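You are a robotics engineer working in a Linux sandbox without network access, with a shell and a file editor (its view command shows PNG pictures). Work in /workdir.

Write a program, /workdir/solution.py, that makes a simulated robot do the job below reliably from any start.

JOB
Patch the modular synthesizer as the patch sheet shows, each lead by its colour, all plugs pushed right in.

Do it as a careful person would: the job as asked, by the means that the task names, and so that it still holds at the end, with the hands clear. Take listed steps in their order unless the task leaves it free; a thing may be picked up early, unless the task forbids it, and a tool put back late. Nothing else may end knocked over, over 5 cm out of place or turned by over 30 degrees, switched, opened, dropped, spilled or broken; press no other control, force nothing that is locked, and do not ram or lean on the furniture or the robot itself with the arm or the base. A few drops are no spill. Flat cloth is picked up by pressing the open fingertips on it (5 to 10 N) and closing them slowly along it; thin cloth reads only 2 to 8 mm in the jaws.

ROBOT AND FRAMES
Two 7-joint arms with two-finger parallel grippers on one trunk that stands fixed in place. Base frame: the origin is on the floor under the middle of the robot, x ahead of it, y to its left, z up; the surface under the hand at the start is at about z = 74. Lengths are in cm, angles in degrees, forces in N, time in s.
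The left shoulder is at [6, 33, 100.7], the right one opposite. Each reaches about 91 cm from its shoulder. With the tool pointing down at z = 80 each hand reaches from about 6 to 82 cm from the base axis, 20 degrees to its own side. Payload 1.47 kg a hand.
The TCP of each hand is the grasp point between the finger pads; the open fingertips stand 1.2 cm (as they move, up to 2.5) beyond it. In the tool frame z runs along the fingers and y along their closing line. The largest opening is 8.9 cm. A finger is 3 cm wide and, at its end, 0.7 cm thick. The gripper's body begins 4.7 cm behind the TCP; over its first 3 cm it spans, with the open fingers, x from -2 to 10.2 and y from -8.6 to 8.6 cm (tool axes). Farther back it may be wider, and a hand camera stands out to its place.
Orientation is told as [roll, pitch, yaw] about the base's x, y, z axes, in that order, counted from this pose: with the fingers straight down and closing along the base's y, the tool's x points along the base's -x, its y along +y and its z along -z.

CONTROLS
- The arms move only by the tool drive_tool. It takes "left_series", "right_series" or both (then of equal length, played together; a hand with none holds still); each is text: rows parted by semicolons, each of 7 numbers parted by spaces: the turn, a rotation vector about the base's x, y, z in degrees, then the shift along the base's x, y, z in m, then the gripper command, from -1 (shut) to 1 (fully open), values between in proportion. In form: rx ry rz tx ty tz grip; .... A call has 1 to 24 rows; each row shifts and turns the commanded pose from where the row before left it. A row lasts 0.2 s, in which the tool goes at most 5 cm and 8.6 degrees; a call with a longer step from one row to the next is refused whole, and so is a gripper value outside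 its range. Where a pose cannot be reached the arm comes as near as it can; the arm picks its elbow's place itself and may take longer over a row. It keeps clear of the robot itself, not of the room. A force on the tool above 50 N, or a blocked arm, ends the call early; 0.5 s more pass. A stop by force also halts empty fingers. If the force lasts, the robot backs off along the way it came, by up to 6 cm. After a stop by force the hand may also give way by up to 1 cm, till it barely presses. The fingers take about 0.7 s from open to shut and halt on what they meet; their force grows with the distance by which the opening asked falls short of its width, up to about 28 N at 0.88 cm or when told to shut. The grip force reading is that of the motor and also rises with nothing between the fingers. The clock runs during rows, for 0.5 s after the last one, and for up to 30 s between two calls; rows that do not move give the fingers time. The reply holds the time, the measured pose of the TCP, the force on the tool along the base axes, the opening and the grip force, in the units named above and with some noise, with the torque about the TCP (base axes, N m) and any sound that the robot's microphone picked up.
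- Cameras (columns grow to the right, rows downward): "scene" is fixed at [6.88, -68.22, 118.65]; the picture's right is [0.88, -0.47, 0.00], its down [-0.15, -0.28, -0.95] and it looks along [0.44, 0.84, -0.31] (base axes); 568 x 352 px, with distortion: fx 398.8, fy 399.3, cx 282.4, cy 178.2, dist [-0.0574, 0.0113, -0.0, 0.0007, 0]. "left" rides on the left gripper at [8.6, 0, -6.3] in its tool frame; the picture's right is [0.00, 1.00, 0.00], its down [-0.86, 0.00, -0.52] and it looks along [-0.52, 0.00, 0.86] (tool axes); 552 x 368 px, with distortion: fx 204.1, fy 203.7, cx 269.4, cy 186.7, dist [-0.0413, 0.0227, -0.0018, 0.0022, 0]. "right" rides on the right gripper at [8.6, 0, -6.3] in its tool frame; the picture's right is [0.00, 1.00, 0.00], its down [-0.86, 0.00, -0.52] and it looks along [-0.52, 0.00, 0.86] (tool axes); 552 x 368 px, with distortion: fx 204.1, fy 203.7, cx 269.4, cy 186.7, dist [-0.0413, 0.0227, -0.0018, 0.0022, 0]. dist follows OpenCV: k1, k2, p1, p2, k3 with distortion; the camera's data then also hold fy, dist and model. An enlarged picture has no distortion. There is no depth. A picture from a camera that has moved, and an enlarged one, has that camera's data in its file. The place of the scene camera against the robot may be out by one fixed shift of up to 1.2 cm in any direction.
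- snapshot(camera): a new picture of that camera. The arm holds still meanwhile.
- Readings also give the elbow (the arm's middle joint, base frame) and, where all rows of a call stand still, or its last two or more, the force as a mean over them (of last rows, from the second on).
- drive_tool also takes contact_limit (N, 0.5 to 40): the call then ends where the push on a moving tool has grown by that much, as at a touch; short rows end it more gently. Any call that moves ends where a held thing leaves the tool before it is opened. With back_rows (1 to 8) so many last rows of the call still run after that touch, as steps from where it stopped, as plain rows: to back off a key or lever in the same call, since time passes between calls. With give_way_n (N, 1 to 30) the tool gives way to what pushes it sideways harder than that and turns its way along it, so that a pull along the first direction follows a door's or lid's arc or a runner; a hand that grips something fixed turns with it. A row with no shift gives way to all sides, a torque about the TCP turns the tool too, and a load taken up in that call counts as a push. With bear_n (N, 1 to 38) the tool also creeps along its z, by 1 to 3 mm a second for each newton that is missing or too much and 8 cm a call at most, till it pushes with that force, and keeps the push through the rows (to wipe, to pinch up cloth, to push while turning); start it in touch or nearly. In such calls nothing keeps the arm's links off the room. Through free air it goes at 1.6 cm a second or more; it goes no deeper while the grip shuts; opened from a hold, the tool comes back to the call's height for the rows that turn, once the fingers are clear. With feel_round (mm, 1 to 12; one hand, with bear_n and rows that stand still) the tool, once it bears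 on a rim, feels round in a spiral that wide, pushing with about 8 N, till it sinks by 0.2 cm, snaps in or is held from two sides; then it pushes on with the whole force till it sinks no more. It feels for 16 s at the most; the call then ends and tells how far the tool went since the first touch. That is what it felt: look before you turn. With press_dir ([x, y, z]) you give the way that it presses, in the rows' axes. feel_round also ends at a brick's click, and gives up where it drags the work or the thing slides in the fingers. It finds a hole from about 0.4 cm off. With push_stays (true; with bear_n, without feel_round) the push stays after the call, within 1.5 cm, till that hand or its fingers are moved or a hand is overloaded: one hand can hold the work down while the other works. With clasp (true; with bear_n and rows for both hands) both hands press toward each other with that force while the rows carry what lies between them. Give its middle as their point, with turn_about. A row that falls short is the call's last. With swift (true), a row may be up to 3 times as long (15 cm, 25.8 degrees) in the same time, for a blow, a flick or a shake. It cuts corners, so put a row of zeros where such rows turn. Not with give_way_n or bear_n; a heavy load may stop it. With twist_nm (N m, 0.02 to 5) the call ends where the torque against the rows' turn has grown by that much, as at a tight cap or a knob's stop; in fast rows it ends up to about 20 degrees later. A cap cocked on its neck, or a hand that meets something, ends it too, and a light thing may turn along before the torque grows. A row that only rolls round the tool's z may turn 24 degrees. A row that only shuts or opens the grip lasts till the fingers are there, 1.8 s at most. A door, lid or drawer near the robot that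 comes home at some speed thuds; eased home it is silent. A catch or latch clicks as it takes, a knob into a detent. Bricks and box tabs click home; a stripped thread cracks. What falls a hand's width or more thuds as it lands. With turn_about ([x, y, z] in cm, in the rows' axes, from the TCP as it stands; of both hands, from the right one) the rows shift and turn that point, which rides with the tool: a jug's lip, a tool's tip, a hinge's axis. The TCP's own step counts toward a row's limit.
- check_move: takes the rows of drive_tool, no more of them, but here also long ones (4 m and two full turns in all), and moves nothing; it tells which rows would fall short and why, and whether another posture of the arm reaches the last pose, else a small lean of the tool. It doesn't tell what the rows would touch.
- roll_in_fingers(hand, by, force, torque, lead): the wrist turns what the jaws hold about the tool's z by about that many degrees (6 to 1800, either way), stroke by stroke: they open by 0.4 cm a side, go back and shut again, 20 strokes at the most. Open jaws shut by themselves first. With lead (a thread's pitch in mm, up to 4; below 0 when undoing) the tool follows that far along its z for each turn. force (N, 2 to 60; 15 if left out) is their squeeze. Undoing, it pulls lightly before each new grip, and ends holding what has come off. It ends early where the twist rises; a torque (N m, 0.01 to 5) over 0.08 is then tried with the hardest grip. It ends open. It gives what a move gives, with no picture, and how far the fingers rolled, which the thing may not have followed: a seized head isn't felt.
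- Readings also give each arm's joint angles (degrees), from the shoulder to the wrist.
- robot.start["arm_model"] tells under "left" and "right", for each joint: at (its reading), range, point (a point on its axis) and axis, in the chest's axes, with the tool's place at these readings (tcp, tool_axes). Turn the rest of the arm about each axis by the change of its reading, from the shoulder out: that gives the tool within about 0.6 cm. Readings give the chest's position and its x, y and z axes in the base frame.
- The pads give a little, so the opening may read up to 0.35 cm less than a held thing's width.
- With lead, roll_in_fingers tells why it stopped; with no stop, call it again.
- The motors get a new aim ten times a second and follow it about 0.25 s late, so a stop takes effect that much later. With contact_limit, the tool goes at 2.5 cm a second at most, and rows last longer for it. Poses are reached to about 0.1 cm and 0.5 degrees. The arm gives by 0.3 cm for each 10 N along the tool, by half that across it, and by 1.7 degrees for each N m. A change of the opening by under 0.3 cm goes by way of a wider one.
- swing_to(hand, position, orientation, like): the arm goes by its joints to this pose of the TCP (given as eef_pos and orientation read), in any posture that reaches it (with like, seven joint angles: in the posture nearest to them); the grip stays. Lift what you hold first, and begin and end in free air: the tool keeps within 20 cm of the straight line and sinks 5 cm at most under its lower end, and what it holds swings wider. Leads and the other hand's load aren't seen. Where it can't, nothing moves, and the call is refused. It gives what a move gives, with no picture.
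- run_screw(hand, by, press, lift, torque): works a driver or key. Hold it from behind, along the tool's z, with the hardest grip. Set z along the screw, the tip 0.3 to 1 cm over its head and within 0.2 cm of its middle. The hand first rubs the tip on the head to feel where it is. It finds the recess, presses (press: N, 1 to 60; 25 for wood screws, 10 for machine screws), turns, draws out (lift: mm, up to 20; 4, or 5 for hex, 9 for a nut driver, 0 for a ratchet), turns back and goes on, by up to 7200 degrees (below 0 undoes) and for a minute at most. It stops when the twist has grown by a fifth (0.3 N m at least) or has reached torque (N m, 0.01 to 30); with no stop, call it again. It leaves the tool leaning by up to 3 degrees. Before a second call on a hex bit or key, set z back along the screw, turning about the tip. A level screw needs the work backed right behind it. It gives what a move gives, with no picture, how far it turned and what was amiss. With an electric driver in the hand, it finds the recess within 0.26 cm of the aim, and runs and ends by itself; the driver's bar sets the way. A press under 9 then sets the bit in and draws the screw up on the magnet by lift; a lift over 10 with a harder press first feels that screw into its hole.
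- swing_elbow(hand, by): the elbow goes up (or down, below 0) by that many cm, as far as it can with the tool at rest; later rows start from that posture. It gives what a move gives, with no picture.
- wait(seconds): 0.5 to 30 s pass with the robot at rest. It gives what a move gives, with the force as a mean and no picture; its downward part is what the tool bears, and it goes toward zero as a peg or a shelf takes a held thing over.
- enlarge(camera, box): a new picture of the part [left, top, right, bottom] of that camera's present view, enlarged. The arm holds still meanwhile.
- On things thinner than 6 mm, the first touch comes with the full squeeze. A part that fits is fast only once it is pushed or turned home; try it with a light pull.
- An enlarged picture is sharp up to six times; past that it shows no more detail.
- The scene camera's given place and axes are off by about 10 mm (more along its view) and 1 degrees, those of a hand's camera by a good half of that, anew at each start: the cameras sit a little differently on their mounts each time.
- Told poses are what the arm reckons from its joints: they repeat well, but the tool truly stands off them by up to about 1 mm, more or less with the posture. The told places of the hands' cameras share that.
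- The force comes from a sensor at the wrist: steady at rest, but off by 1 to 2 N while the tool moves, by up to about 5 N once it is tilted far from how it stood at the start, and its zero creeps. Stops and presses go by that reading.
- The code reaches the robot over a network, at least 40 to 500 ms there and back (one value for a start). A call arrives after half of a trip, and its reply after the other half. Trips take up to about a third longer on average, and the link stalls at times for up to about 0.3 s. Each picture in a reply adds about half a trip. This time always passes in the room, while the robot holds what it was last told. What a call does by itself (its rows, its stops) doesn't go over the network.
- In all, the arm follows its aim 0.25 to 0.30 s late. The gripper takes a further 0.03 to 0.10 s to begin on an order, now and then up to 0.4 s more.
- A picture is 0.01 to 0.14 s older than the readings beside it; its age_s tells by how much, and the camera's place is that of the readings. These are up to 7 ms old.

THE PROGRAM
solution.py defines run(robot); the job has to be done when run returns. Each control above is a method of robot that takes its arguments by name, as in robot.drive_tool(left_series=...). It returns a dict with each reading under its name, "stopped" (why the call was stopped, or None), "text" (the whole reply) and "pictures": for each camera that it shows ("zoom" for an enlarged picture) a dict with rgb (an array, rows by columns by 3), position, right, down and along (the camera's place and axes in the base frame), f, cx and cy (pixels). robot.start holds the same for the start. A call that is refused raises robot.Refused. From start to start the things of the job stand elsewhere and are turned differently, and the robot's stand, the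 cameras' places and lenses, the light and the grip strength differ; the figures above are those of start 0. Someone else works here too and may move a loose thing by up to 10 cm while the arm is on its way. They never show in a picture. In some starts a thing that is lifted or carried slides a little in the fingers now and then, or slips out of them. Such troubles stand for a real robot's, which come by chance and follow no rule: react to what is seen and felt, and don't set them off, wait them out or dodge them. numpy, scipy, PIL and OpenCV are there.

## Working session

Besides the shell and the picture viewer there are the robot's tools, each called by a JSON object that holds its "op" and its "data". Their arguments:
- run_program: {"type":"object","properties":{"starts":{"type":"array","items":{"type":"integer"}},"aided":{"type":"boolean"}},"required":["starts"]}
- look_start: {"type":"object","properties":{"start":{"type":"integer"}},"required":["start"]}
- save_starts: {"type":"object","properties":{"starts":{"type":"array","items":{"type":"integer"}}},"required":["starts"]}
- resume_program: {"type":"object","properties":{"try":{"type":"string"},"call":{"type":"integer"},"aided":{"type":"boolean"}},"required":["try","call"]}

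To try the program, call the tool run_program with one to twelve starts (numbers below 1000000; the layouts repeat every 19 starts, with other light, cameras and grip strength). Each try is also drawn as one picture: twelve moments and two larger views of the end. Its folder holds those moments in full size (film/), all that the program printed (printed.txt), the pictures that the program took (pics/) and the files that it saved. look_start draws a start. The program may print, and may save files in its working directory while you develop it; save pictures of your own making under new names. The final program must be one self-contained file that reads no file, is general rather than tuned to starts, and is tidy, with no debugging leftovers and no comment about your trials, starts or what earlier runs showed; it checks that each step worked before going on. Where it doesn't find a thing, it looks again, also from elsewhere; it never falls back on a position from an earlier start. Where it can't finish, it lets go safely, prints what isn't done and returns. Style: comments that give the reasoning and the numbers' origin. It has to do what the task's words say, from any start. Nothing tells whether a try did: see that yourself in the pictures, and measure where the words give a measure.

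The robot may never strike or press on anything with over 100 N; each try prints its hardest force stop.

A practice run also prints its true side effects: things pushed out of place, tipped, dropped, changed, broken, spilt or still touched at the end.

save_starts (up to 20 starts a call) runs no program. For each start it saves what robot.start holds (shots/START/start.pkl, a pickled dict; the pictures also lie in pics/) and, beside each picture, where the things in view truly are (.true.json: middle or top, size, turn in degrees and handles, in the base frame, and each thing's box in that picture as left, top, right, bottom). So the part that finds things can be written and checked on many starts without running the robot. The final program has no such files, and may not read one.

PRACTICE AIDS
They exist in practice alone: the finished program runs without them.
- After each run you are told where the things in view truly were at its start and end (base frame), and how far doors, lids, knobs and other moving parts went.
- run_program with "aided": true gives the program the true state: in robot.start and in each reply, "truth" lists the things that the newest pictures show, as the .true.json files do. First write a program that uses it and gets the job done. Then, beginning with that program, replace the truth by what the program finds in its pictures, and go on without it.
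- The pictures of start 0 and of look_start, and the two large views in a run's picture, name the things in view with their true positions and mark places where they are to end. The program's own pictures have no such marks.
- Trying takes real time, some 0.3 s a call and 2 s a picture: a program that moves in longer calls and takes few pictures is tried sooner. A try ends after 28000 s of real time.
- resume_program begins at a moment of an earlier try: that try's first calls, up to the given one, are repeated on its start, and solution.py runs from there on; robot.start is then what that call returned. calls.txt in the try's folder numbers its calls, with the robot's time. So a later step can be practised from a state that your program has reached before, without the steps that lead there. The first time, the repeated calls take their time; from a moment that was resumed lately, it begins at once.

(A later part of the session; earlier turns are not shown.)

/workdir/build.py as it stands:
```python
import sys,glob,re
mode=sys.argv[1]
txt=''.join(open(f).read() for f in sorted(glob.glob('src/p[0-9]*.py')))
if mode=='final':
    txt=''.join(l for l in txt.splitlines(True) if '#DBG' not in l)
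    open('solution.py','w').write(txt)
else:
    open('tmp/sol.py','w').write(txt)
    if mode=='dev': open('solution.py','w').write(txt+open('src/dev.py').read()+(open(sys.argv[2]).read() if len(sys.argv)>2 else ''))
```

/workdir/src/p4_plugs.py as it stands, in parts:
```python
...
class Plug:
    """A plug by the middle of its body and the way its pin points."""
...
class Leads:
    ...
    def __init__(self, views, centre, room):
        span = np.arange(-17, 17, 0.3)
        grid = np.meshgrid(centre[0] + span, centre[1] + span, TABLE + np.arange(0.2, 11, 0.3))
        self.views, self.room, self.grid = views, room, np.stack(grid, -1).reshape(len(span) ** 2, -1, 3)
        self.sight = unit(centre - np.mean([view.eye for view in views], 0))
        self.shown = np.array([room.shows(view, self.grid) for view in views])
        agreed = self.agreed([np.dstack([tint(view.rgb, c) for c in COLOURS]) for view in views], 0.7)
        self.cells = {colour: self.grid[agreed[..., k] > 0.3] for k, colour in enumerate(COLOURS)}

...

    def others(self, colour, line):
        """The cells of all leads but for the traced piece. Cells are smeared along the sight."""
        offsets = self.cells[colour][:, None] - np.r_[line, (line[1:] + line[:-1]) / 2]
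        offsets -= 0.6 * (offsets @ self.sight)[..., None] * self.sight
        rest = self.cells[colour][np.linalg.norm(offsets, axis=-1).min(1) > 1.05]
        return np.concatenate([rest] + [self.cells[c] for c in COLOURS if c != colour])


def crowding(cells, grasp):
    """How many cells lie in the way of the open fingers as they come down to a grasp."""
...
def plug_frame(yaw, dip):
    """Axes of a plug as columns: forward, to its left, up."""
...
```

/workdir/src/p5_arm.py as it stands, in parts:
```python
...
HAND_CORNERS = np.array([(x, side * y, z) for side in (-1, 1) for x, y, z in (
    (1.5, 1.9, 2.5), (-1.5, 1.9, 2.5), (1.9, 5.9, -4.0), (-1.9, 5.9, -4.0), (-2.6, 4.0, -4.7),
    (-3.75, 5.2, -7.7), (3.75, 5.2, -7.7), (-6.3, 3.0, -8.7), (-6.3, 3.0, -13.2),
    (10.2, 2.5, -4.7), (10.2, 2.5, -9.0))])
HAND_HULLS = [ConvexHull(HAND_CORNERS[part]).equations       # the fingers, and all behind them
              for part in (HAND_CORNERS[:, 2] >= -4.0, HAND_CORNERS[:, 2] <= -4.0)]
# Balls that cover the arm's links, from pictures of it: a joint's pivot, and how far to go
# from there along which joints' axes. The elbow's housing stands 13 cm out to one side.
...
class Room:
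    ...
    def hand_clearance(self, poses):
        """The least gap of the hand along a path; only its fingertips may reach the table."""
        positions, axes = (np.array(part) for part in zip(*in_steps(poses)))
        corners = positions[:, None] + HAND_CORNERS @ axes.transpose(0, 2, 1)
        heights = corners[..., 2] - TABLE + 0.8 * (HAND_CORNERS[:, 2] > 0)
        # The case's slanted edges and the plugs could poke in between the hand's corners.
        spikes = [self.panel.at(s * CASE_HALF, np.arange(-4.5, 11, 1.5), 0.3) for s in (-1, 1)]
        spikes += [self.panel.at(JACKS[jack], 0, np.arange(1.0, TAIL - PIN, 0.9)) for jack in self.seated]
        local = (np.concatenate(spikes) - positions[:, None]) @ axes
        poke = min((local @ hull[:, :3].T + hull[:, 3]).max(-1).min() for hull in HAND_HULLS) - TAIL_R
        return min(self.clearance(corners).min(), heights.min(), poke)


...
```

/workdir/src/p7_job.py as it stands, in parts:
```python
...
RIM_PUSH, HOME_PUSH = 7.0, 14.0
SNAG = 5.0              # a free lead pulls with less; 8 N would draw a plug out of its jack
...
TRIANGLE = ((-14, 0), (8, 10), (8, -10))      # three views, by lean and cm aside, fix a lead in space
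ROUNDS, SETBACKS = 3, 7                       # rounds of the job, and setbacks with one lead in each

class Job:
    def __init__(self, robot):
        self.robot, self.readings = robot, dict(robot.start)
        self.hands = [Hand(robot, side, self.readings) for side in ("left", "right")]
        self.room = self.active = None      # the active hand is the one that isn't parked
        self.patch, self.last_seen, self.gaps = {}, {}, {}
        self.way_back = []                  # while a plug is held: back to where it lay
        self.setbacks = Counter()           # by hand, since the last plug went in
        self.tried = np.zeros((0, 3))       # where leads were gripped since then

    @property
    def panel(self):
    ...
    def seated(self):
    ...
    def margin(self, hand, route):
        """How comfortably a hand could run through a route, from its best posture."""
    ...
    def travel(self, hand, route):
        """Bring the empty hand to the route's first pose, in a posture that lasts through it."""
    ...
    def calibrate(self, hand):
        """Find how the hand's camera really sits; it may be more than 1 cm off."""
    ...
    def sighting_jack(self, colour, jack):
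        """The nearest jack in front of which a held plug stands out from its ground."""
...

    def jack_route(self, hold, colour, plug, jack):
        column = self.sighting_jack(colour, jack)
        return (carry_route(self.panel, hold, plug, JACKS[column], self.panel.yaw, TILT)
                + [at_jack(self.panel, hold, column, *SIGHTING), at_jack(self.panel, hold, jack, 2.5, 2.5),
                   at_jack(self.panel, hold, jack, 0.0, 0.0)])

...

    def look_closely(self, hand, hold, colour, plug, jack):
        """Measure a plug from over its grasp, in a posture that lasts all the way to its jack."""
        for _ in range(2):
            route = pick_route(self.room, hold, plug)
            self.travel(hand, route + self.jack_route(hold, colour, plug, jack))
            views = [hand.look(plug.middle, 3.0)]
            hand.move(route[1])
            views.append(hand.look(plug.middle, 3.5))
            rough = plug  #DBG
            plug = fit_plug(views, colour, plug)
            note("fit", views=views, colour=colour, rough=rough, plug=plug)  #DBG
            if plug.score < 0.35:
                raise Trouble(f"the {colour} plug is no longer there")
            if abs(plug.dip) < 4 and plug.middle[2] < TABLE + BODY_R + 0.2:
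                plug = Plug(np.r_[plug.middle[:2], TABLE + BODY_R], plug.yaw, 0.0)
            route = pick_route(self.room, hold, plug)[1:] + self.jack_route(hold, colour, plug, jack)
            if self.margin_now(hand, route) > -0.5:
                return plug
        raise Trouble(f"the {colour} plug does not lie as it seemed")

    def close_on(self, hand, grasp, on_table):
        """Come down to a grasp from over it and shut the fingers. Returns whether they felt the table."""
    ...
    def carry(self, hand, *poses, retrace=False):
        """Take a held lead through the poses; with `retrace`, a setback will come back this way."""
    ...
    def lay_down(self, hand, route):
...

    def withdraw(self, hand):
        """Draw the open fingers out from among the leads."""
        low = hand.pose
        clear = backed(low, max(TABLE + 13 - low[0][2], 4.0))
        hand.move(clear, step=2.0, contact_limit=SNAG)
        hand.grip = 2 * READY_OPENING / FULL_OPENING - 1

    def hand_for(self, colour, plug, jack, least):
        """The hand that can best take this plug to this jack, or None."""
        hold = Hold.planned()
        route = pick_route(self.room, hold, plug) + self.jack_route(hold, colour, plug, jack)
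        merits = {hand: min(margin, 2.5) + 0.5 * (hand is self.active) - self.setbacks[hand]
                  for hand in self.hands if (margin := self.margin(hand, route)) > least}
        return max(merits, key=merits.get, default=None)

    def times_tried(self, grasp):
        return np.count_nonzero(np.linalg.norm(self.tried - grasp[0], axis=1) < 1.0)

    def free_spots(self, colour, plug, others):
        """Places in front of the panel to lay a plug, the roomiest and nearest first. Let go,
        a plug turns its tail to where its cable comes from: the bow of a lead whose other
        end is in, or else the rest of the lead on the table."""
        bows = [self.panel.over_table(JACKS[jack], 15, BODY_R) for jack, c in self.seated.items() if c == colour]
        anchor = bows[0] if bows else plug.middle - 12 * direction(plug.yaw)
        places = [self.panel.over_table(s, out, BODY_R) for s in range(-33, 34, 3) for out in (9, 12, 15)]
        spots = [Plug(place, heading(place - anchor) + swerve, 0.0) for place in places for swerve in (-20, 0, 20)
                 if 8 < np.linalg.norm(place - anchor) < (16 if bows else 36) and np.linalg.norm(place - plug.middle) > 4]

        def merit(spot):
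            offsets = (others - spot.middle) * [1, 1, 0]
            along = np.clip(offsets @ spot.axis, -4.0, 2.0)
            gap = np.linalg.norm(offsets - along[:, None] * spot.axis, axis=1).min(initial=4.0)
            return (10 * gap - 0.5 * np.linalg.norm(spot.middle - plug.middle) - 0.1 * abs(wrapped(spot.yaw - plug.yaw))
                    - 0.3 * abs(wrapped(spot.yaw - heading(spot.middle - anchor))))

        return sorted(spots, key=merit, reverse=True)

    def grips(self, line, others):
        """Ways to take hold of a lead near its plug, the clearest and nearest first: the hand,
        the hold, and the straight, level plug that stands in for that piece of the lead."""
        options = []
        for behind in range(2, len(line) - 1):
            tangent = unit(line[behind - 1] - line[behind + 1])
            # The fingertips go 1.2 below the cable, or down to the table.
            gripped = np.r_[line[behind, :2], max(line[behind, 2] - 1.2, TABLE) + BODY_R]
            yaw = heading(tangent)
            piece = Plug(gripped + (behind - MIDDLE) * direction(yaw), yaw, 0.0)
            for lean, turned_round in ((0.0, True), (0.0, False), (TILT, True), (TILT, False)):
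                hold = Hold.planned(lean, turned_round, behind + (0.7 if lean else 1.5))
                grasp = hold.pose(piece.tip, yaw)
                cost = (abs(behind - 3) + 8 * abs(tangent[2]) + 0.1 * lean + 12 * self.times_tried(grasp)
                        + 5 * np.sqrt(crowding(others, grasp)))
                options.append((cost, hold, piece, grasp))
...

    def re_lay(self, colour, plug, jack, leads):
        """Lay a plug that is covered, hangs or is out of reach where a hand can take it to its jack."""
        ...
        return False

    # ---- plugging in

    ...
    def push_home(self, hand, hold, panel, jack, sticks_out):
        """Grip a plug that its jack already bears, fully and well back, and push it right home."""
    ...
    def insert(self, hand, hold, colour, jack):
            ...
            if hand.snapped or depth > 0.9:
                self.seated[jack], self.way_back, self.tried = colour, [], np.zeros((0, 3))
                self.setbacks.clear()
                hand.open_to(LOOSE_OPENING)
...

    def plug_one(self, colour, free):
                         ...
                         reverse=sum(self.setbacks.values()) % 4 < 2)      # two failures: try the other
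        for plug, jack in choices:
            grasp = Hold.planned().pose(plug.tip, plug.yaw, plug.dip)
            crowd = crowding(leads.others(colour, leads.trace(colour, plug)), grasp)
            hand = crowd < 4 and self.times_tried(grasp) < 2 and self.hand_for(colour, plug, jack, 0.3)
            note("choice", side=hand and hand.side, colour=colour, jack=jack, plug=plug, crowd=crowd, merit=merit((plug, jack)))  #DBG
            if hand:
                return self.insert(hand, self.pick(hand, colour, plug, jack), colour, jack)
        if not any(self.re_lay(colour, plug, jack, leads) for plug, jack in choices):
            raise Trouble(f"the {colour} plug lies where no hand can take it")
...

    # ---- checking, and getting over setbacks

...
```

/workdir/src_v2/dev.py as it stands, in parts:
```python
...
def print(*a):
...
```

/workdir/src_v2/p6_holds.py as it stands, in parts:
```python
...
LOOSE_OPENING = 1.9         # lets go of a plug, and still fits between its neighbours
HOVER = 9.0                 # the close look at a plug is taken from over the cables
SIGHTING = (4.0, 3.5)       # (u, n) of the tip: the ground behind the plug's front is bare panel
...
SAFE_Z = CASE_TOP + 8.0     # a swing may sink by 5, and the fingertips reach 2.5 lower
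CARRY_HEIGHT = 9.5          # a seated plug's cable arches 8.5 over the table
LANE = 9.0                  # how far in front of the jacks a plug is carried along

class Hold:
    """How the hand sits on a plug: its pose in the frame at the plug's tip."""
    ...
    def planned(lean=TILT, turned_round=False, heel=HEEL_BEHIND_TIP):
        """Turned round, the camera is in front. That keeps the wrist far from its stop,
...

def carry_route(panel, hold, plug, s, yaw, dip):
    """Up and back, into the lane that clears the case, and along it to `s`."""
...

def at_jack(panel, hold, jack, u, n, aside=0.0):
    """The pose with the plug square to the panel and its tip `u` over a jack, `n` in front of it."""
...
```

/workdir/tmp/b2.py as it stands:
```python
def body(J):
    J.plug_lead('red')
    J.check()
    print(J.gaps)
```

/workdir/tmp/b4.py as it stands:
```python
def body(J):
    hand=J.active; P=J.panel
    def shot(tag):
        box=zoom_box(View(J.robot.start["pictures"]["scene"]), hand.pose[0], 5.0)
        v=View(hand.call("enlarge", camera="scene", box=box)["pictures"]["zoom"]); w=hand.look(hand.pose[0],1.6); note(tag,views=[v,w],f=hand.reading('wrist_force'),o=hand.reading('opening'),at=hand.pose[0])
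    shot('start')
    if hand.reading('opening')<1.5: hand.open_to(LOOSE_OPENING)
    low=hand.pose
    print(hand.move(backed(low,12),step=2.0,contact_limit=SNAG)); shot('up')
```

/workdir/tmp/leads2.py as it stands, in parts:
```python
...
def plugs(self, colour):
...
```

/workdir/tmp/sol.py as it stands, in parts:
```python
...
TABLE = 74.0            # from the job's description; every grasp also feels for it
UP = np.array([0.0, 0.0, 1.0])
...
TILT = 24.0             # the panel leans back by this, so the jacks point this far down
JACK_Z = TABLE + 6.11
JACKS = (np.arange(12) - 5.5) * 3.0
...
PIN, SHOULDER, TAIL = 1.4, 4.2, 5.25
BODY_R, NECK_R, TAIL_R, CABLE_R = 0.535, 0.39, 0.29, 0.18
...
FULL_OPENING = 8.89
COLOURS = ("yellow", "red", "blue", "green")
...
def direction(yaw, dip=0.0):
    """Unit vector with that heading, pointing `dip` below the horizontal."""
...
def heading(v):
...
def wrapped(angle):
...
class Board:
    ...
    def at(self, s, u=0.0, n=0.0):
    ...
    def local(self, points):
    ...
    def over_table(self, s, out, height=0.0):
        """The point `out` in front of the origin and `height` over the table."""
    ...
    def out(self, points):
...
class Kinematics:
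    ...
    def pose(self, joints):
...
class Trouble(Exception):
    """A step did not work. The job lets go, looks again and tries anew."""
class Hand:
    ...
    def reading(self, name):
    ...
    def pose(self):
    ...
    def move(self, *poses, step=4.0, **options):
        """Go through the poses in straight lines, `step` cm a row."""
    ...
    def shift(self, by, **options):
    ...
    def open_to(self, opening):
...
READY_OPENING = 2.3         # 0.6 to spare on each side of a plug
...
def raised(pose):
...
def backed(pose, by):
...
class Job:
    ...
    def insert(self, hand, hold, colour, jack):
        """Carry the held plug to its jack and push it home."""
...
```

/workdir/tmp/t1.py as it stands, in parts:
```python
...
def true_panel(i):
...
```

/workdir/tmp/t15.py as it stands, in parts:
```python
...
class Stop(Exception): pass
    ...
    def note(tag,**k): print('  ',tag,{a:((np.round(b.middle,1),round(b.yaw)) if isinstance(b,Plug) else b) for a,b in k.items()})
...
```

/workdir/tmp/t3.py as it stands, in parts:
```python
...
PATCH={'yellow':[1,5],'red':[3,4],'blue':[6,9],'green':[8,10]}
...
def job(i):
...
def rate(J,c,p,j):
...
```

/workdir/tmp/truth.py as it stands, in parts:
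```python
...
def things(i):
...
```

{"op": "resume_program", "data": {"try": "014_start11", "call": 221}}

```text
start 11: the program ran to its end; ended at 342 s after 5 calls; force stops 0; side effects: mod yellow lead is still touched; picture: runs/022_start11/film.png
truly, at the start (base frame, cm): yellow synth lead middle [47.7, 20.3, 74.3]; yellow mini plug middle [53.8, 26.4, 74.5], turned -61.0 degrees; yellow mini plug middle [57.0, 23.1, 74.5], turned -61.0 degrees; red synth lead middle [39.4, 9.9, 74.3]; red mini plug middle [48.8, 7.2, 74.5], turned -119.0 degrees; red mini plug middle [45.7, 3.9, 74.5], turned -119.0 degrees; blue synth lead middle [41.0, -11.3, 74.3]; blue mini plug middle [49.6, -10.9, 74.5], turned -103.0 degrees; blue mini plug middle [49.8, -15.5, 74.5], turned -103.0 degrees; green synth lead middle [52.0, -26.9, 74.3]; green mini plug middle [61.7, -27.0, 74.5], turned -103.0 degrees; green mini plug middle [59.6, -31.0, 74.5], turned -103.0 degrees; amplifier offset knob middle [58.4, -16.3, 85.9], turned to 25.0 degrees (shut -140.0, open 140.0); amplifier gain knob middle [59.0, -12.2, 85.9], turned to -40.0 degrees (shut -140.0, open 140.0); envelope decay knob middle [59.9, -6.8, 85.9], turned to 70.0 degrees (shut -140.0, open 140.0); oscillator tune knob middle [62.1, 8.0, 85.9], turned to 25.0 degrees (shut -140.0, open 140.0)
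truly, at the end (base frame, cm): yellow synth lead middle [52.6, 6.7, 85.0]; yellow mini plug middle [58.1, 1.1, 80.7], turned -93.0 degrees; yellow mini plug middle [59.9, 12.9, 80.6], turned -105.0 degrees; red synth lead middle [48.8, 8.4, 80.7]; red mini plug middle [59.0, 7.0, 80.6], turned -103.0 degrees; red mini plug middle [52.0, 0.8, 74.8], turned -170.0 degrees; blue synth lead middle [41.0, -11.3, 74.3]; blue mini plug middle [49.6, -10.9, 74.5], turned -103.0 degrees; blue mini plug middle [49.8, -15.5, 74.5], turned -103.0 degrees; green synth lead middle [52.0, -26.9, 74.3]; green mini plug middle [61.7, -27.0, 74.5], turned -103.0 degrees; green mini plug middle [59.6, -31.0, 74.5], turned -103.0 degrees; filter frequency knob middle [61.3, 2.7, 85.9], turned to -40.0 degrees (shut -140.0, open 140.0); filter resonance knob middle [60.7, -1.5, 85.9], turned to 25.0 degrees (shut -140.0, open 140.0); oscillator tune knob middle [62.1, 8.0, 85.9], turned to 25.0 degrees (shut -140.0, open 140.0); envelope decay knob middle [59.9, -6.8, 85.9], turned to 70.0 degrees (shut -140.0, open 140.0)
truly, parts that move: amplifier offset knob turns from -140 (shut) to 140 (open) degrees: 25 at the start, 25 to 25 on the way, 25 at the end; amplifier gain knob turns from -140 (shut) to 140 (open) degrees: -40 at the start, -40 to -40 on the way, -40 at the end; envelope decay knob turns from -140 (shut) to 140 (open) degrees: 70 at the start, 70 to 70 on the way, 70 at the end; oscillator tune knob turns from -140 (shut) to 140 (open) degrees: 25 at the start, 25 to 25 on the way, 25 at the end; filter resonance knob turns from -140 (shut) to 140 (open) degrees: 25 at the start, 25 to 25 on the way, 25 at the end; filter frequency knob turns from -140 (shut) to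 140 (open) degrees: -40 at the start, -40 to -40 on the way, -40 at the end
3 True
```

```bash
cd /workdir; cut -c1-220 runs/022_start11/log.txt; python3 tmp/L.py 2 1.2 22:1,2,4,5
```

```text
2 t0 start views=[001_zoom 002_zoom] f=[0.  0.6 0.5] o=1.96 at=[51.18  2.03 77.18]
3 !! True
5 t341 up views=[004_zoom 005_zoom] f=[ 1.3  0.2 -1.8] o=2.26 at=[48.98  4.44 87.36]
total calls 5
```

View /workdir/tmp/m.png

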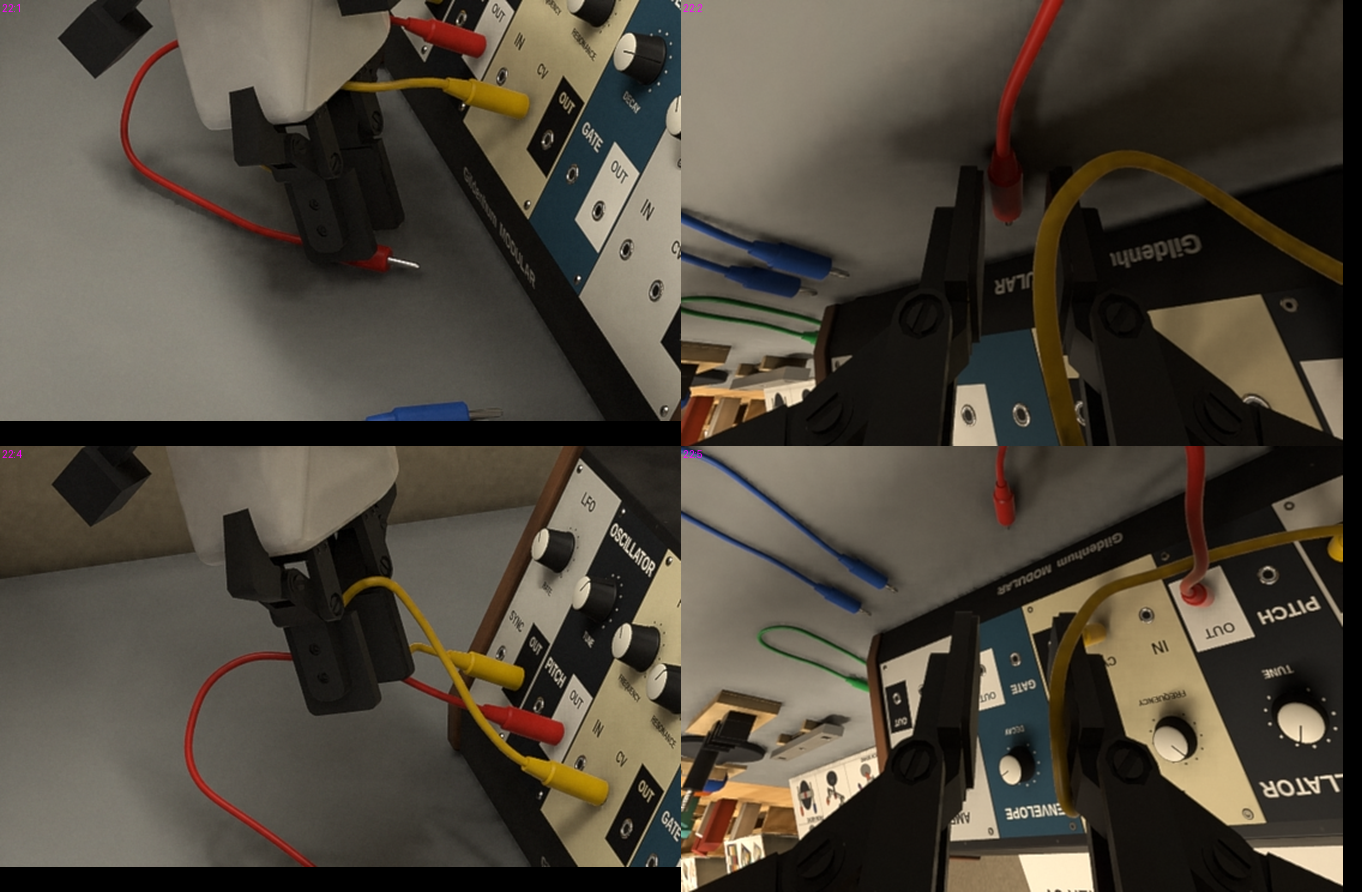

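```bash
cd /workdir; python3 - <<'E'
s=open('src/p7_job.py').read()
i=s.index('    def withdraw('); j=s.index('    def hand_for(')
s=s[:i]+'''    def withdraw(self, hand):
        """Draw the open fingers up from among the leads. A cable can hook over the top of a
        pad: it then gets slack, and the finger goes from under it the way that it pulls."""
        for _ in range(5):
            before, clear = hand.reading("wrist_force"), backed(hand.pose, 4.0)
            if not hand.move(clear, raised(clear), step=2.0, contact_limit=SNAG):
                hand.grip = 2 * READY_OPENING / FULL_OPENING - 1
                return
            pull, aside = hand.reading("wrist_force") - before, hand.pose[1][:, 1]
            note("hooked", pull=pull, at=hand.pose[0])  #DBG
            hand.shift(-3 * UP, contact_limit=SNAG)
            hand.open_to(6.0)
            hand.shift(2 * np.sign(pull @ aside) * aside, contact_limit=SNAG)
        raise Trouble("a cable is caught on the fingers")

'''+s[j:]
open('src/p7_job.py','w').write(s)
s=open('tmp/b4.py').read()
s=s.replace("print(hand.move(backed(low,12),step=2.0,contact_limit=SNAG)); shot('up')","J.withdraw(hand); shot('up')").replace("    shot('start')\n","").replace("hand.pose[0], 5.0","hand.pose[0]-10*UP, 3.0")
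open('tmp/b4.py','w').write(s)
E
python3 tmp/mkres.py 14.11 221 tmp/b4.py
```

```text
{1: 'yellow', 5: 'yellow', 3: 'red'} {'red': array([47.03, 12.82, 74.53])} right
```

{"op": "resume_program", "data": {"try": "014_start11", "call": 221}}

```text
start 11: the program ran to its end; ended at 353 s after 7 calls; force stops 0; side effects: none; picture: runs/023_start11/film.png
truly, at the start (base frame, cm): yellow synth lead middle [47.7, 20.3, 74.3]; yellow mini plug middle [53.8, 26.4, 74.5], turned -61.0 degrees; yellow mini plug middle [57.0, 23.1, 74.5], turned -61.0 degrees; red synth lead middle [39.4, 9.9, 74.3]; red mini plug middle [48.8, 7.2, 74.5], turned -119.0 degrees; red mini plug middle [45.7, 3.9, 74.5], turned -119.0 degrees; blue synth lead middle [41.0, -11.3, 74.3]; blue mini plug middle [49.6, -10.9, 74.5], turned -103.0 degrees; blue mini plug middle [49.8, -15.5, 74.5], turned -103.0 degrees; green synth lead middle [52.0, -26.9, 74.3]; green mini plug middle [61.7, -27.0, 74.5], turned -103.0 degrees; green mini plug middle [59.6, -31.0, 74.5], turned -103.0 degrees; amplifier offset knob middle [58.4, -16.3, 85.9], turned to 25.0 degrees (shut -140.0, open 140.0); amplifier gain knob middle [59.0, -12.2, 85.9], turned to -40.0 degrees (shut -140.0, open 140.0); envelope decay knob middle [59.9, -6.8, 85.9], turned to 70.0 degrees (shut -140.0, open 140.0); oscillator tune knob middle [62.1, 8.0, 85.9], turned to 25.0 degrees (shut -140.0, open 140.0)
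truly, at the end (base frame, cm): yellow synth lead middle [52.4, 6.7, 82.2]; yellow mini plug middle [58.1, 1.0, 80.6], turned -93.0 degrees; yellow mini plug middle [59.9, 12.9, 80.6], turned -105.0 degrees; red synth lead middle [48.9, 9.0, 78.2]; red mini plug middle [59.0, 7.0, 80.6], turned -103.0 degrees; red mini plug middle [51.8, 0.8, 74.5], turned -132.0 degrees; blue synth lead middle [41.0, -11.3, 74.3]; blue mini plug middle [49.6, -10.9, 74.5], turned -103.0 degrees; blue mini plug middle [49.8, -15.5, 74.5], turned -103.0 degrees; green synth lead middle [52.0, -26.9, 74.3]; green mini plug middle [61.7, -27.0, 74.5], turned -103.0 degrees; green mini plug middle [59.6, -31.0, 74.5], turned -103.0 degrees; filter frequency knob middle [61.3, 2.7, 85.9], turned to -40.0 degrees (shut -140.0, open 140.0); oscillator tune knob middle [62.1, 8.0, 85.9], turned to 25.0 degrees (shut -140.0, open 140.0); filter resonance knob middle [60.7, -1.5, 85.9], turned to 25.0 degrees (shut -140.0, open 140.0); envelope decay knob middle [59.9, -6.8, 85.9], turned to 70.0 degrees (shut -140.0, open 140.0)
truly, parts that move: amplifier offset knob turns from -140 (shut) to 140 (open) degrees: 25 at the start, 25 to 25 on the way, 25 at the end; amplifier gain knob turns from -140 (shut) to 140 (open) degrees: -40 at the start, -40 to -40 on the way, -40 at the end; envelope decay knob turns from -140 (shut) to 140 (open) degrees: 70 at the start, 70 to 70 on the way, 70 at the end; oscillator tune knob turns from -140 (shut) to 140 (open) degrees: 25 at the start, 25 to 25 on the way, 25 at the end; filter resonance knob turns from -140 (shut) to 140 (open) degrees: 25 at the start, 25 to 25 on the way, 25 at the end; filter frequency knob turns from -140 (shut) to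 140 (open) degrees: -40 at the start, -40 to -40 on the way, -40 at the end; lfo rate knob turns from -140 (shut) to 140 (open) degrees: -40 at the start, -40 to -40 on the way, -40 at the end
```

```bash
cd /workdir; cut -c1-220 runs/023_start11/log.txt
```

```text
1 t340 hooked pull=[ 1.7 -0.3 -3.7] at=[50.43  2.9  88.12]
7 t352 up views=[006_zoom 007_zoom] f=[0.2 0.6 0.5] o=6.03 at=[50.97  5.28 98.3 ]
total calls 7
```

```bash
cd /workdir; cat > tmp/t16.py <<'E'
from t3 import *
for i in range(19):
    T=true_panel(i); s='%2d P(%.0f,%.0f,y%.0f)'%(i,*T.origin[:2],T.yaw)
    for c in COLOURS:
        th=things(i); L=[x for x in th if x['name']==c+' synth lead']; tr=[x for x in th if x['name']==c+' mini plug']
        m=np.mean([x['centre'] for x in tr],0)
        s+=' |%s %s s%.0f o%.0f y%.0f'%(c[0],'%.0f'%max(L[0]['size']) if L else '?',T.local(np.r_[m[:2],JACK_Z])[0],T.out(m),wrapped(tr[0]['yaw']+90-T.yaw))
    print(s)
E
python3 tmp/t16.py
```

```text
Traceback (most recent call last):
  File "/workdir/tmp/t16.py", line 7, in <module>
    s+=' |%s %s s%.0f o%.0f y%.0f'%(c[0],'%.0f'%max(L[0]['size']) if L else '?',T.local(np.r_[m[:2],JACK_Z])[0],T.out(m),wrapped(tr[0]['yaw']+90-T.yaw))
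                                                    ~~~~^^^^^^^^
KeyError: 'size'
```

```bash
cd /workdir; python3 - <<'E'
import sys; sys.path.insert(0,'tmp')
from truth import things
print([x for x in things(0) if 'lead' in x['name']][0])
E
sed -i "s/'%.0f'%max(L\[0\]\['size'\])/'%.0f'%np.linalg.norm((m-L[0]['centre'])[:2])/" tmp/t16.py; python3 tmp/t16.py
```

```text
{'name': 'yellow synth lead', 'centre': [41.3, 40.6, 74.3], 'corners': [[36.2, 40.6, 74.2], [38.0, 36.8, 74.2], [48.7, 41.6, 74.5], [45.8, 45.1, 74.5]], 'top_z': 74.5, 'box': [465, 103, 500, 164]}
 0 P(50,15,y-2) |y 9 s-30 o2 y26 |r 9 s-0 o10 y11 |b 9 s14 o10 y-2 |g 9 s36 o-1 y-17
 1 P(51,0,y4) |y 9 s-37 o0 y24 |r 9 s-25 o4 y-42 |b 9 s10 o9 y-11 |g 9 s18 o16 y-14
 2 P(62,-1,y-2) |y 9 s-28 o6 y-26 |r 9 s-0 o17 y15 |b 9 s10 o8 y2 |g 9 s25 o12 y-20
 3 P(54,-4,y6) |y 9 s-25 o6 y-5 |r 9 s-15 o13 y19 |b 9 s16 o13 y1 |g 9 s26 o8 y-5
 4 P(63,-4,y-1) |y 9 s-30 o6 y13 |r 9 s-15 o10 y30 |b 9 s5 o9 y-20 |g 9 s18 o16 y-26
 5 P(57,-3,y-1) |y 9 s-28 o6 y-24 |r 9 s-6 o9 y15 |b 9 s6 o11 y-11 |g 9 s32 o5 y-12
 6 P(54,-2,y-1) |y 9 s-37 o2 y-32 |r 9 s-17 o9 y-21 |b 9 s14 o10 y1 |g 9 s27 o-2 y-17
 7 P(55,9,y-4) |y 9 s-31 o15 y-13 |r 9 s-19 o11 y-22 |b 9 s4 o16 y-15 |g 9 s29 o-2 y18
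 8 P(59,4,y3) |y 9 s-31 o-4 y4 |r 9 s-15 o13 y-37 |b 9 s3 o10 y5 |g 9 s31 o6 y-24
 9 P(53,11,y3) |y 9 s-27 o11 y29 |r 9 s-18 o9 y12 |b 9 s8 o17 y-18 |g 9 s25 o15 y-15
10 P(60,3,y-3) |y 9 s-25 o15 y5 |r 9 s-5 o10 y11 |b 9 s4 o12 y9 |g 9 s19 o8 y22
11 P(59,-1,y-9) |y 9 s-25 o7 y38 |r 9 s-4 o13 y-20 |b 9 s14 o7 y-4 |g 9 s28 o-6 y-4
12 P(60,8,y-7) |y 9 s-19 o17 y-20 |r 9 s-8 o13 y40 |b 9 s9 o13 y24 |g 9 s31 o-1 y20
13 P(52,-0,y1) |y 9 s-28 o5 y-32 |r 9 s-2 o16 y25 |b 9 s6 o17 y13 |g 9 s28 o7 y-35
14 P(55,-1,y-8) |y 9 s-18 o15 y44 |r 9 s1 o15 y-1 |b 9 s16 o9 y32 |g 9 s26 o12 y-11
15 P(57,3,y1) |y 9 s-29 o8 y-14 |r 9 s-10 o11 y-25 |b 9 s14 o15 y-33 |g 9 s29 o11 y36
16 P(55,-4,y0) |y 9 s-31 o13 y-12 |r 9 s-13 o14 y-16 |b 9 s2 o15 y-21 |g 9 s25 o11 y-23
17 P(49,-6,y-3) |y 9 s-31 o-1 y-24 |r 9 s-12 o17 y-6 |b 9 s9 o12 y-25 |g 9 s31 o-1 y-22
18 P(62,6,y1) |y 9 s-24 o16 y-31 |r 9 s-3 o20 y5 |b 9 s10 o15 y-23 |g 9 s32 o9 y10
```

```bash
cd /workdir; python3 tmp/L.py 1 1.5 14.11:3
```

```text
(no output)
```

View /workdir/tmp/m.png

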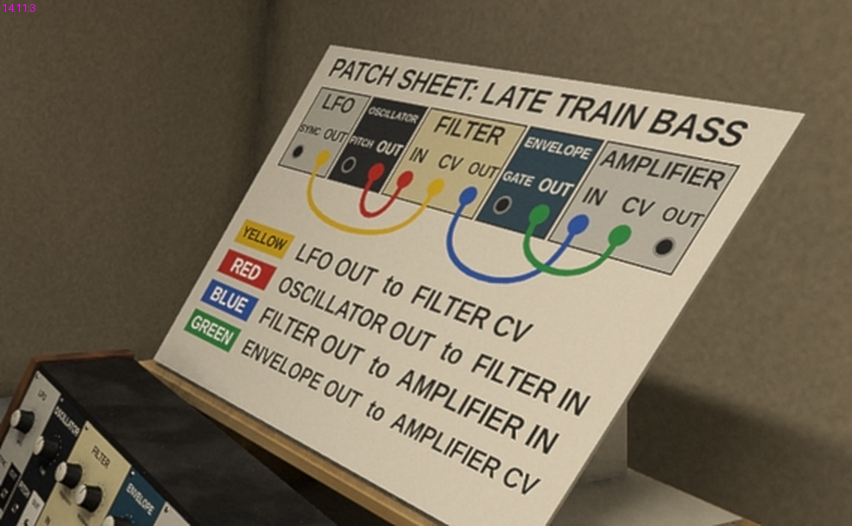

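```bash
cd /workdir; python3 - <<'E'
s=open('src/p5_arm.py').read()
s=s.replace('''        poke = min((local @ hull[:, :3].T + hull[:, 3]).max(-1).min() for hull in HAND_HULLS) - TAIL_R
''','''        local = local[(np.abs(local[..., 1]) > 0.1) | (local[..., 2] < 0)]     # but for a plug to be gripped
        poke = min((local @ hull[:, :3].T + hull[:, 3]).max(-1).min() for hull in HAND_HULLS) - TAIL_R
''')
open('src/p5_arm.py','w').write(s)

s=open('src/p4_plugs.py').read()
s=s.replace('''        span = np.arange(-17, 17, 0.3)
        grid = np.meshgrid(centre[0] + span, centre[1] + span, TABLE + np.arange(0.2, 11, 0.3))
        self.views, self.room, self.grid = views, room, np.stack(grid, -1).reshape(len(span) ** 2, -1, 3)
''','''        heights = TABLE + np.arange(0.2, 11, 0.3)
        grid = np.meshgrid(centre[0] + np.arange(-17, 13, 0.3), centre[1] + np.arange(-25, 25, 0.3), heights)
        self.views, self.room, self.grid = views, room, np.stack(grid, -1).reshape(-1, len(heights), 3)
''')
open('src/p4_plugs.py','w').write(s)

s=open('src/p6_holds.py').read()
s=s.replace('''CARRY_HEIGHT = 9.5          # a seated plug's cable arches 8.5 over the table
''','''# Heights to carry a plug at. The first clears a seated plug's cable, which arches 8.5 high,
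# and the other plug trails flat. At the second, the loop of a lead whose other end is in
# passes over loose leads. At the third, a whole lead (37 long) hangs clear of everything.
LOW, LOOP_CLEAR, LEAD_CLEAR = 9.5, 15.0, 40.0
''')
i=s.index('def carry_route('); j=s.index('def at_jack(')
s=s[:i]+'''def carry_route(panel, hold, plug, height, s, yaw, dip):
    """Up and back, into the lane that clears the case, and along it to `s`."""
    lifted = plug.tip - 3 * direction(plug.yaw)
    start, out = panel.local(np.r_[lifted[:2], JACK_Z])[0], panel.out(lifted)
    return [hold.pose(panel.over_table(start, out, max(7.0, plug.tip[2] - TABLE)), plug.yaw, plug.dip),
            hold.pose(panel.over_table(start, max(out, LANE), height), plug.yaw, (plug.dip + dip) / 2),
            hold.pose(panel.over_table(s, LANE, height), yaw, dip)]


def lay_route(panel, hold, plug, spot, whole):
    """Take a plug to a spot. It comes down backward, so that it trails flat even if it dangles.
    With the `whole` lead lifted, the other plug is first trailed out in the same way beside it."""
    stops = [(2, 0, 5, 0), (0, 0, 0.6, 0)]          # ahead of the spot, to its left, height, dip
    route = carry_route(panel, hold, plug, LOW, panel.local(spot.tip)[0], spot.yaw, 0.0)
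    if whole:
        stops = [(7, 8, LEAD_CLEAR, -20), (7, 8, 30, -20), (-6, 4, 12, 0)] + stops
        tip = hold.plug(route[1]).tip
        route[2] = hold.pose(np.r_[tip[:2], TABLE + LEAD_CLEAR], spot.yaw, -20)
    frame = plug_frame(spot.yaw, 0.0)
    return route + [hold.pose(spot.tip + frame @ stop[:3], spot.yaw, stop[3]) for stop in stops]


'''+s[j:]
open('src/p6_holds.py','w').write(s)

s=open('src/p7_job.py').read()
def rep(a,b,new):
    global s
    i=s.index(a); j=s.index(b,i) if b else len(s)
    s=s[:i]+new+s[j:]
rep('    def jack_route(','    def look_closely(','''    def seated_end(self, colour):
        """The jack that holds one plug of this lead, or None."""
        return next((jack for jack, seated in self.seated.items() if seated == colour), None)

    def jack_route(self, hold, colour, plug, jack):
        column, height = self.sighting_jack(colour, jack), LOW if self.seated_end(colour) is None else LOOP_CLEAR
        return (carry_route(self.panel, hold, plug, height, JACKS[column], self.panel.yaw, TILT)
                + [at_jack(self.panel, hold, column, *SIGHTING), at_jack(self.panel, hold, jack, 2.5, 2.5),
                   at_jack(self.panel, hold, jack, 0.0, 0.0)])

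''')
rep('    def free_spots(','    def grips(','''    def free_spots(self, colour, plug, jack, others, whole):
        """Roomy places near by to lay a plug, from which a hand can take it to its jack."""
        end = self.seated_end(colour)
        places = [self.panel.over_table(s, out, BODY_R) for s in range(-33, 34, 3) for out in (9, 12, 15)]
        if whole or end is None:
            spots = [Plug(place, self.panel.yaw + yaw, 0.0) for place in places for yaw in (-30, -10, 10, 30)]
        else:       # let go, the plug turns its tail to the bow that the seated end's cable makes
            bow = self.panel.over_table(JACKS[end], 15, BODY_R)
            spots = [Plug(place, heading(place - bow), 0.0) for place in places if 8 < np.linalg.norm(place - bow) < 16]
        others = others[::3] * [1, 1, 0]

        def merit(spot):
            ahead, left, _ = ((others - spot.middle) @ plug_frame(spot.yaw, 0.0)).T
            gaps = np.hypot(ahead - np.clip(ahead, -4, 2), left - np.clip(left, 0, 8 * whole))
            moved = np.linalg.norm(spot.middle - plug.middle)
            return 10 * gaps.min(initial=4.0) - 0.5 * moved - 40 * (moved < 4) - 0.1 * abs(wrapped(spot.yaw - plug.yaw))

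        def usable(spot):       # the cable may turn the plug back a little
            sprung = Plug(spot.middle, spot.yaw + np.clip(wrapped(plug.yaw - spot.yaw), -10, 10), 0.0)
            return self.hand_for(colour, sprung, jack, 1.0)

        return list(islice(filter(usable, sorted(spots, key=merit, reverse=True)[:120]), 8))

''')
rep('    def re_lay(','    # ---- plugging in','''    def re_lay(self, colour, plug, jack, leads, whole):
        """Lay a plug that is covered, hangs or is out of reach where a hand can take it to its jack."""
        line = leads.trace(colour, plug)
        others = leads.others(colour, line)
        ahead, left, up = ((others - plug.tip) @ plug_frame(plug.yaw, 0.0)).T
        slide = -ahead[(np.abs(left) < 0.8) & (up > 0) & (ahead > -TAIL - 1)].min(initial=0.0)
        spots = self.free_spots(colour, plug, jack, leads.besides(colour) if whole else others, whole)
        for hand, hold, piece in islice(self.grips(line, others), 12):
            # It is first drawn back low, from under whatever lies over it.
            drawn = Plug(piece.middle - slide * piece.axis + 0.6 * UP, piece.yaw, 0.0)
            grasp = hold.pose(piece.tip, piece.yaw)
            for spot in spots:
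                route = [hold.pose(drawn.tip, drawn.yaw)] + lay_route(self.panel, hold, drawn, spot, whole)
                if self.margin(hand, [backed(grasp, HOVER), grasp] + route) > 0.5:
                    note("re-lay", side=hand.side, whole=whole, piece=piece, behind=-hold.position[0], tool=hold.axes[:, 0], crowd=crowding(others, grasp), slide=slide, spot=spot)  #DBG
                    self.calibrate(hand)
                    self.travel(hand, [backed(grasp, HOVER), grasp] + route)
                    self.close_on(hand, grasp, piece.middle[2] < TABLE + BODY_R + 0.3)
                    if not hand.holds_something:
                        raise Trouble(f"the fingers missed the {colour} lead")
                    self.last_seen[colour] = spot.middle
                    self.carry(hand, *route[:-2], retrace=True)
                    self.lay_down(hand, route[-2:])
                    return True
        return False

    def reach_seated(self, jack, sticks_out, onward):
        """Bring open fingers round a plug in its jack. Returns the hand, or None if neither
        could go on through the poses."""
        grasp = at_jack(self.panel, Hold.planned(), jack, -0.3, sticks_out + 0.6 - PIN)
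        route = [backed(grasp, 7.0), grasp] + onward
        for hand in sorted(self.hands, key=lambda hand: hand is not self.active):
            if self.margin(hand, route) > 0.3:
                self.calibrate(hand)
                self.travel(hand, route)
                hand.open_to(LOOSE_OPENING)
                if hand.move(grasp, step=1.0, contact_limit=4.0):
                    raise Trouble("the fingers came down on something")
                return hand
        return None

    def start_over(self, colour, plug, leads):
        """Unplug a lead whose free end cannot be got at, lift it right out and lay it afresh."""
        jack, hold = self.seated_end(colour), Hold.planned()
        pulled = at_jack(self.panel, hold, jack, -0.3, 2.0)
        for spot in self.free_spots(colour, plug, jack, leads.besides(colour), True):
            route = lay_route(self.panel, hold, hold.plug(pulled), spot, True)[1:]
            hand = self.reach_seated(jack, 0.0, [pulled] + route)
            if hand:
                note("start over", side=hand.side, spot=spot)  #DBG
                hand.open_to(0.0)
                if not hand.holds_plug or hand.move(pulled, step=0.4, contact_limit=HOME_PUSH):
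                    raise Trouble(f"the {colour} plug does not come out")
                del self.seated[jack]
                self.last_seen[colour] = spot.middle
                self.carry(hand, *route[:-2], retrace=True)
                self.lay_down(hand, route[-2:])
                return True
        return False

''')
rep("        if not any(self.re_lay(colour, plug, jack, leads) for","    # ---- checking",'''        # Moving just the plug is gentlest. Where that hasn't helped, the whole lead is moved.
        self.re_lays += 1
        if len(free) == 2:
            whole = self.re_lays > 1 or min(crowds) >= CROWDED
            done = any(self.re_lay(colour, plug, jack, leads, way) for way in (whole, not whole) for plug, jack in choices)
        else:
            ways = [partial(self.re_lay, colour, plugs[0], free[0], leads, False), partial(self.start_over, colour, plugs[0], leads)]
            done = any(way() for way in ways[::1 if self.re_lays % 3 else -1])
        if not done:
            raise Trouble(f"the {colour} plug lies where no hand can take it")

    def push_again(self, jack, sticks_out):
        """Push home a plug that is in its jack but not right in."""
        hand = self.reach_seated(jack, sticks_out, [])
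        if hand:
            self.push_home(hand, Hold.planned(), self.panel, jack, sticks_out)

''')
s=s.replace('''        for plug, jack in choices:
            grasp = Hold.planned().pose(plug.tip, plug.yaw, plug.dip)
            crowd = crowding(leads.others(colour, leads.trace(colour, plug)), grasp)
            hand = crowd < 4 and''','''        crowds = []
        for plug, jack in choices:
            grasp = Hold.planned().pose(plug.tip, plug.yaw, plug.dip)
            crowds.append(crowding(leads.others(colour, leads.trace(colour, plug)), grasp))
            hand = crowds[-1] < CROWDED and''').replace("crowd=crowd, merit","crowd=crowds[-1], merit")
s=s.replace("ROUNDS, SETBACKS =","CROWDED = 4             # cells in the fingers' way; fewer are stray ones, a cable has dozens\nROUNDS, SETBACKS =")
s=s.replace('''        self.tried = np.zeros((0, 3))       # where leads were gripped since then
''','''        self.tried = np.zeros((0, 3))       # where leads were gripped since then
        self.re_lays = 0                    # and how often one was laid elsewhere
''')
s=s.replace('''                self.seated[jack], self.way_back, self.tried = colour, [], np.zeros((0, 3))
''','''                self.seated[jack], self.way_back, self.tried, self.re_lays = colour, [], np.zeros((0, 3)), 0
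''')
open('src/p7_job.py','w').write(s)
s=open('src/p4_plugs.py').read()
s=s.replace('''    def others(self, colour, line):''','''    def besides(self, colour):
        return np.concatenate([self.cells[c] for c in COLOURS if c != colour])

    def others(self, colour, line):''')
s=s.replace("return np.concatenate([rest] + [self.cells[c] for c in COLOURS if c != colour])","return np.r_[rest, self.besides(colour)]")
open('src/p4_plugs.py','w').write(s)
E
python3 build.py dev; python3 tmp/t15.py | grep -v -E "choice|glimpse" | cut -c1-330
cat > tmp/t17.py <<'E'
from t3 import *
class Stop(Exception): pass
def stop(*a): raise Stop()
class FL:
    def __init__(s,i): s.i=i
    def trace(s,c,p): return np.array([p.tip-d*p.axis for d in range(12)])
    def besides(s,c):
        pts=[np.zeros((0,3))]
        for x in things(s.i):
            if 'mini plug' in x['name'] and not x['name'].startswith(c) and COLOURS.index(x['name'].split()[0])>COLOURS.index(c):
                pts.append(np.array(x['centre'])-np.arange(-2,14,0.1)[:,None]*direction(x['yaw']+90))
        return np.concatenate(pts)
    def others(s,c,l): return s.besides(c)
for i in range(19):
    J=job(i); T=J.panel; s='%2d'%i; J.travel=stop; J.calibrate=lambda h:None
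    for c in COLOURS:
        tr=sorted([x for x in things(i) if x['name']==c+' mini plug'],key=lambda x:-x['centre'][1]); s+=' |'+c[0]
        ps=[Plug(np.r_[(np.array(x['centre'])-0.2*direction(x['yaw']+90))[:2],TABLE+BODY_R],x['yaw']+90,0) for x in tr]
        rs=[rate(J,c,p,PATCH[c][0]) for p in ps]; got=[]; sol.note=lambda t,**k:got.append(k)
        def tryit(f,*a):
            t=time.time()
            try: f(*a); return ' NO'
            except Stop: k=got[-1] if got else {}; return f" [{k['side'][0]} b{k['behind']:.0f} s{T.local(k['spot'].middle)[0]:.0f} y{k['spot'].yaw:.0f} {time.time()-t:.0f}s]" if 'behind' in k else ' ok'
        if all(r in('--','xx') for r in rs): s+=' LOW'+tryit(J.re_lay,c,ps[0],PATCH[c][0],FL(i),False)
        s+=tryit(J.re_lay,c,ps[0],PATCH[c][0],FL(i),True)[:3]
        J.seated[PATCH[c][0]]=c; got.clear(); s+=tryit(J.start_over,c,Plug(T.over_table(JACKS[PATCH[c][0]]-8,4,0.5),90,0),FL(i))
        J.seated[PATCH[c][1]]=c
    print(s,flush=True)
E
python3 tmp/t17.py
```

```text
15 [(array([51.8,  1.3, 74.7]), -49, 9, np.float64(0.81)), (array([54.1,  7.5, 82.6]), 179, -23, np.float64(0.52))] 1.1341681480407715
   re-lay {'side': 'left', 'whole': False, 'piece': (array([51.8,  1.3, 74.6]), -49), 'behind': np.float64(8.0), 'tool': array([-1.,  0.,  0.]), 'crowd': np.int64(0), 'slide': np.float64(5.152747628588743), 'spot': (array([46.6, -1.6, 74.5]), -83)}
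2.4366207122802734
16 [(array([40.3, 19.4, 74.7]), 101, 10, np.float64(0.78)), (array([42.1, 17.8, 74.6]), 77, 1, np.float64(0.77))] 1.48653244972229
   re-lay {'side': 'left', 'whole': np.True_, 'piece': (array([42.8, 17.9, 74.6]), 73), 'behind': np.float64(11.0), 'tool': array([-1.,  0.,  0.]), 'crowd': np.int64(0), 'slide': np.float64(-0.0), 'spot': (array([37.4, 17.5, 74.5]), 34)}
2.7897374629974365
17 [(array([48. ,  2.3, 76.8]), -62, 69, np.float64(0.8))] 1.1225008964538574
   re-lay {'side': 'left', 'whole': False, 'piece': (array([52.1,  1.7, 82.1]), -36), 'behind': np.float64(13.0), 'tool': array([ 1., -0., -0.]), 'crowd': np.int64(0), 'slide': np.float64(5.913352676481224), 'spot': (array([41.6, -4.8, 74.5]), -75)}
2.3078231811523438
 0 |y [l ok |r [l ok |b [l NO |g [r NO
 1 |y [l ok |r [l ok |b [l NO |g [r NO
 2 |y LOW [l b3 s-33 y28 5s] [l ok |r [l ok |b [l NO |g [r NO
 3 |y [l ok |r [l ok |b [r NO |g [r NO
 4 |y [l ok |r [l ok |b [l NO |g [l NO
 5 |y LOW [l b3 s-27 y-31 1s] [l ok |r [l ok |b [l NO |g [r NO
 6 |y [l ok |r [l ok |b [r NO |g NO NO
 7 |y [l ok |r [l ok |b [l NO |g [r NO
 8 |y [l ok |r [l ok |b [l NO |g [r NO
 9 |y [l ok |r [l ok |b [l NO |g [r NO
10 |y [l ok |r [l ok |b [l NO |g [l NO
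11 |y [l ok |r [l ok |b [l NO |g NO NO
12 |y [l ok |r [l ok |b [l NO |g LOW [r b3 s30 y3 1s] [r NO
13 |y [l ok |r [l ok |b [l NO |g [r NO
14 |y [l ok |r [l ok |b LOW [l b3 s9 y22 1s] [r NO |g [r NO
15 |y [l ok |r [l ok |b [l NO |g [r NO
16 |y LOW [l b3 s-30 y-10 1s] [l ok |r [l ok |b [l NO |g [r NO
17 |y [l ok |r [l ok |b [l NO |g [r NO
18 |y LOW [l b3 s-24 y-29 1s] [l ok |r [l ok |b [l NO |g [r NO
```

```bash
cd /workdir; python3 - <<'E'
s=open('src/p5_arm.py').read()
s=s.replace('''    (1.5, 1.9, 2.5), (-1.5, 1.9, 2.5), (1.9, 5.9, -4.0), (-1.9, 5.9, -4.0), (-2.6, 4.0, -4.7),
    (-3.75, 5.2, -7.7), (3.75, 5.2, -7.7), (-6.3, 3.0, -8.7), (-6.3, 3.0, -13.2),
    (10.2, 2.5, -4.7), (10.2, 2.5, -9.0))])
HAND_HULLS = [ConvexHull(HAND_CORNERS[part]).equations       # the fingers, and all behind them
              for part in (HAND_CORNERS[:, 2] >= -4.0, HAND_CORNERS[:, 2] <= -4.0)]
''','''    (1.5, 1.9, 2.5), (-1.5, 1.9, 2.5), (1.5, 2.6, -0.5), (-1.5, 2.6, -0.5), (1.9, 5.9, -4.0),
    (-1.9, 5.9, -4.0), (-2.6, 4.0, -4.7), (-3.75, 5.2, -7.7), (3.75, 5.2, -7.7), (-6.3, 3.0, -8.7),
    (-6.3, 3.0, -13.2), (10.2, 2.5, -4.7), (10.2, 2.5, -9.0))])
HAND_HULLS = [ConvexHull(HAND_CORNERS[(HAND_CORNERS[:, 2] >= back) & (HAND_CORNERS[:, 2] <= front)]).equations
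              for back, front in ((-0.5, 2.5), (-4.0, -0.5), (-13.2, -4.0))]    # fingers, linkage, the rest
''')
s=s.replace("local = local[(np.abs(local[..., 1]) > 0.1) | (local[..., 2] < 0)] ","local = local[(np.abs(local[..., 1]) > 0.1) | (local[..., 2] < -1)]")
open('src/p5_arm.py','w').write(s)
E
python3 build.py dev; sed -i 's/for i in range(19)/for i in map(int,sys.argv[1:])/' tmp/t17.py; python3 tmp/t17.py 0 1 3 6 11 17; python3 tmp/mkres.py 14.1 107 tmp/b2.py
```

```text
 0 |y [l ok |r [l ok |b [l ok |g [r ok
 1 |y [l ok |r [l ok |b [l ok |g [r ok
 3 |y [l ok |r [l ok |b [r ok |g [r ok
 6 |y [l ok |r [l ok |b [r ok |g [r ok
11 |y [l ok |r [l ok |b [l ok |g NO ok
17 |y [l ok |r [l ok |b [l ok |g [r ok
{1: 'yellow', 5: 'yellow'} {'red': array([41.25, 18.68, 74.53])} left
```

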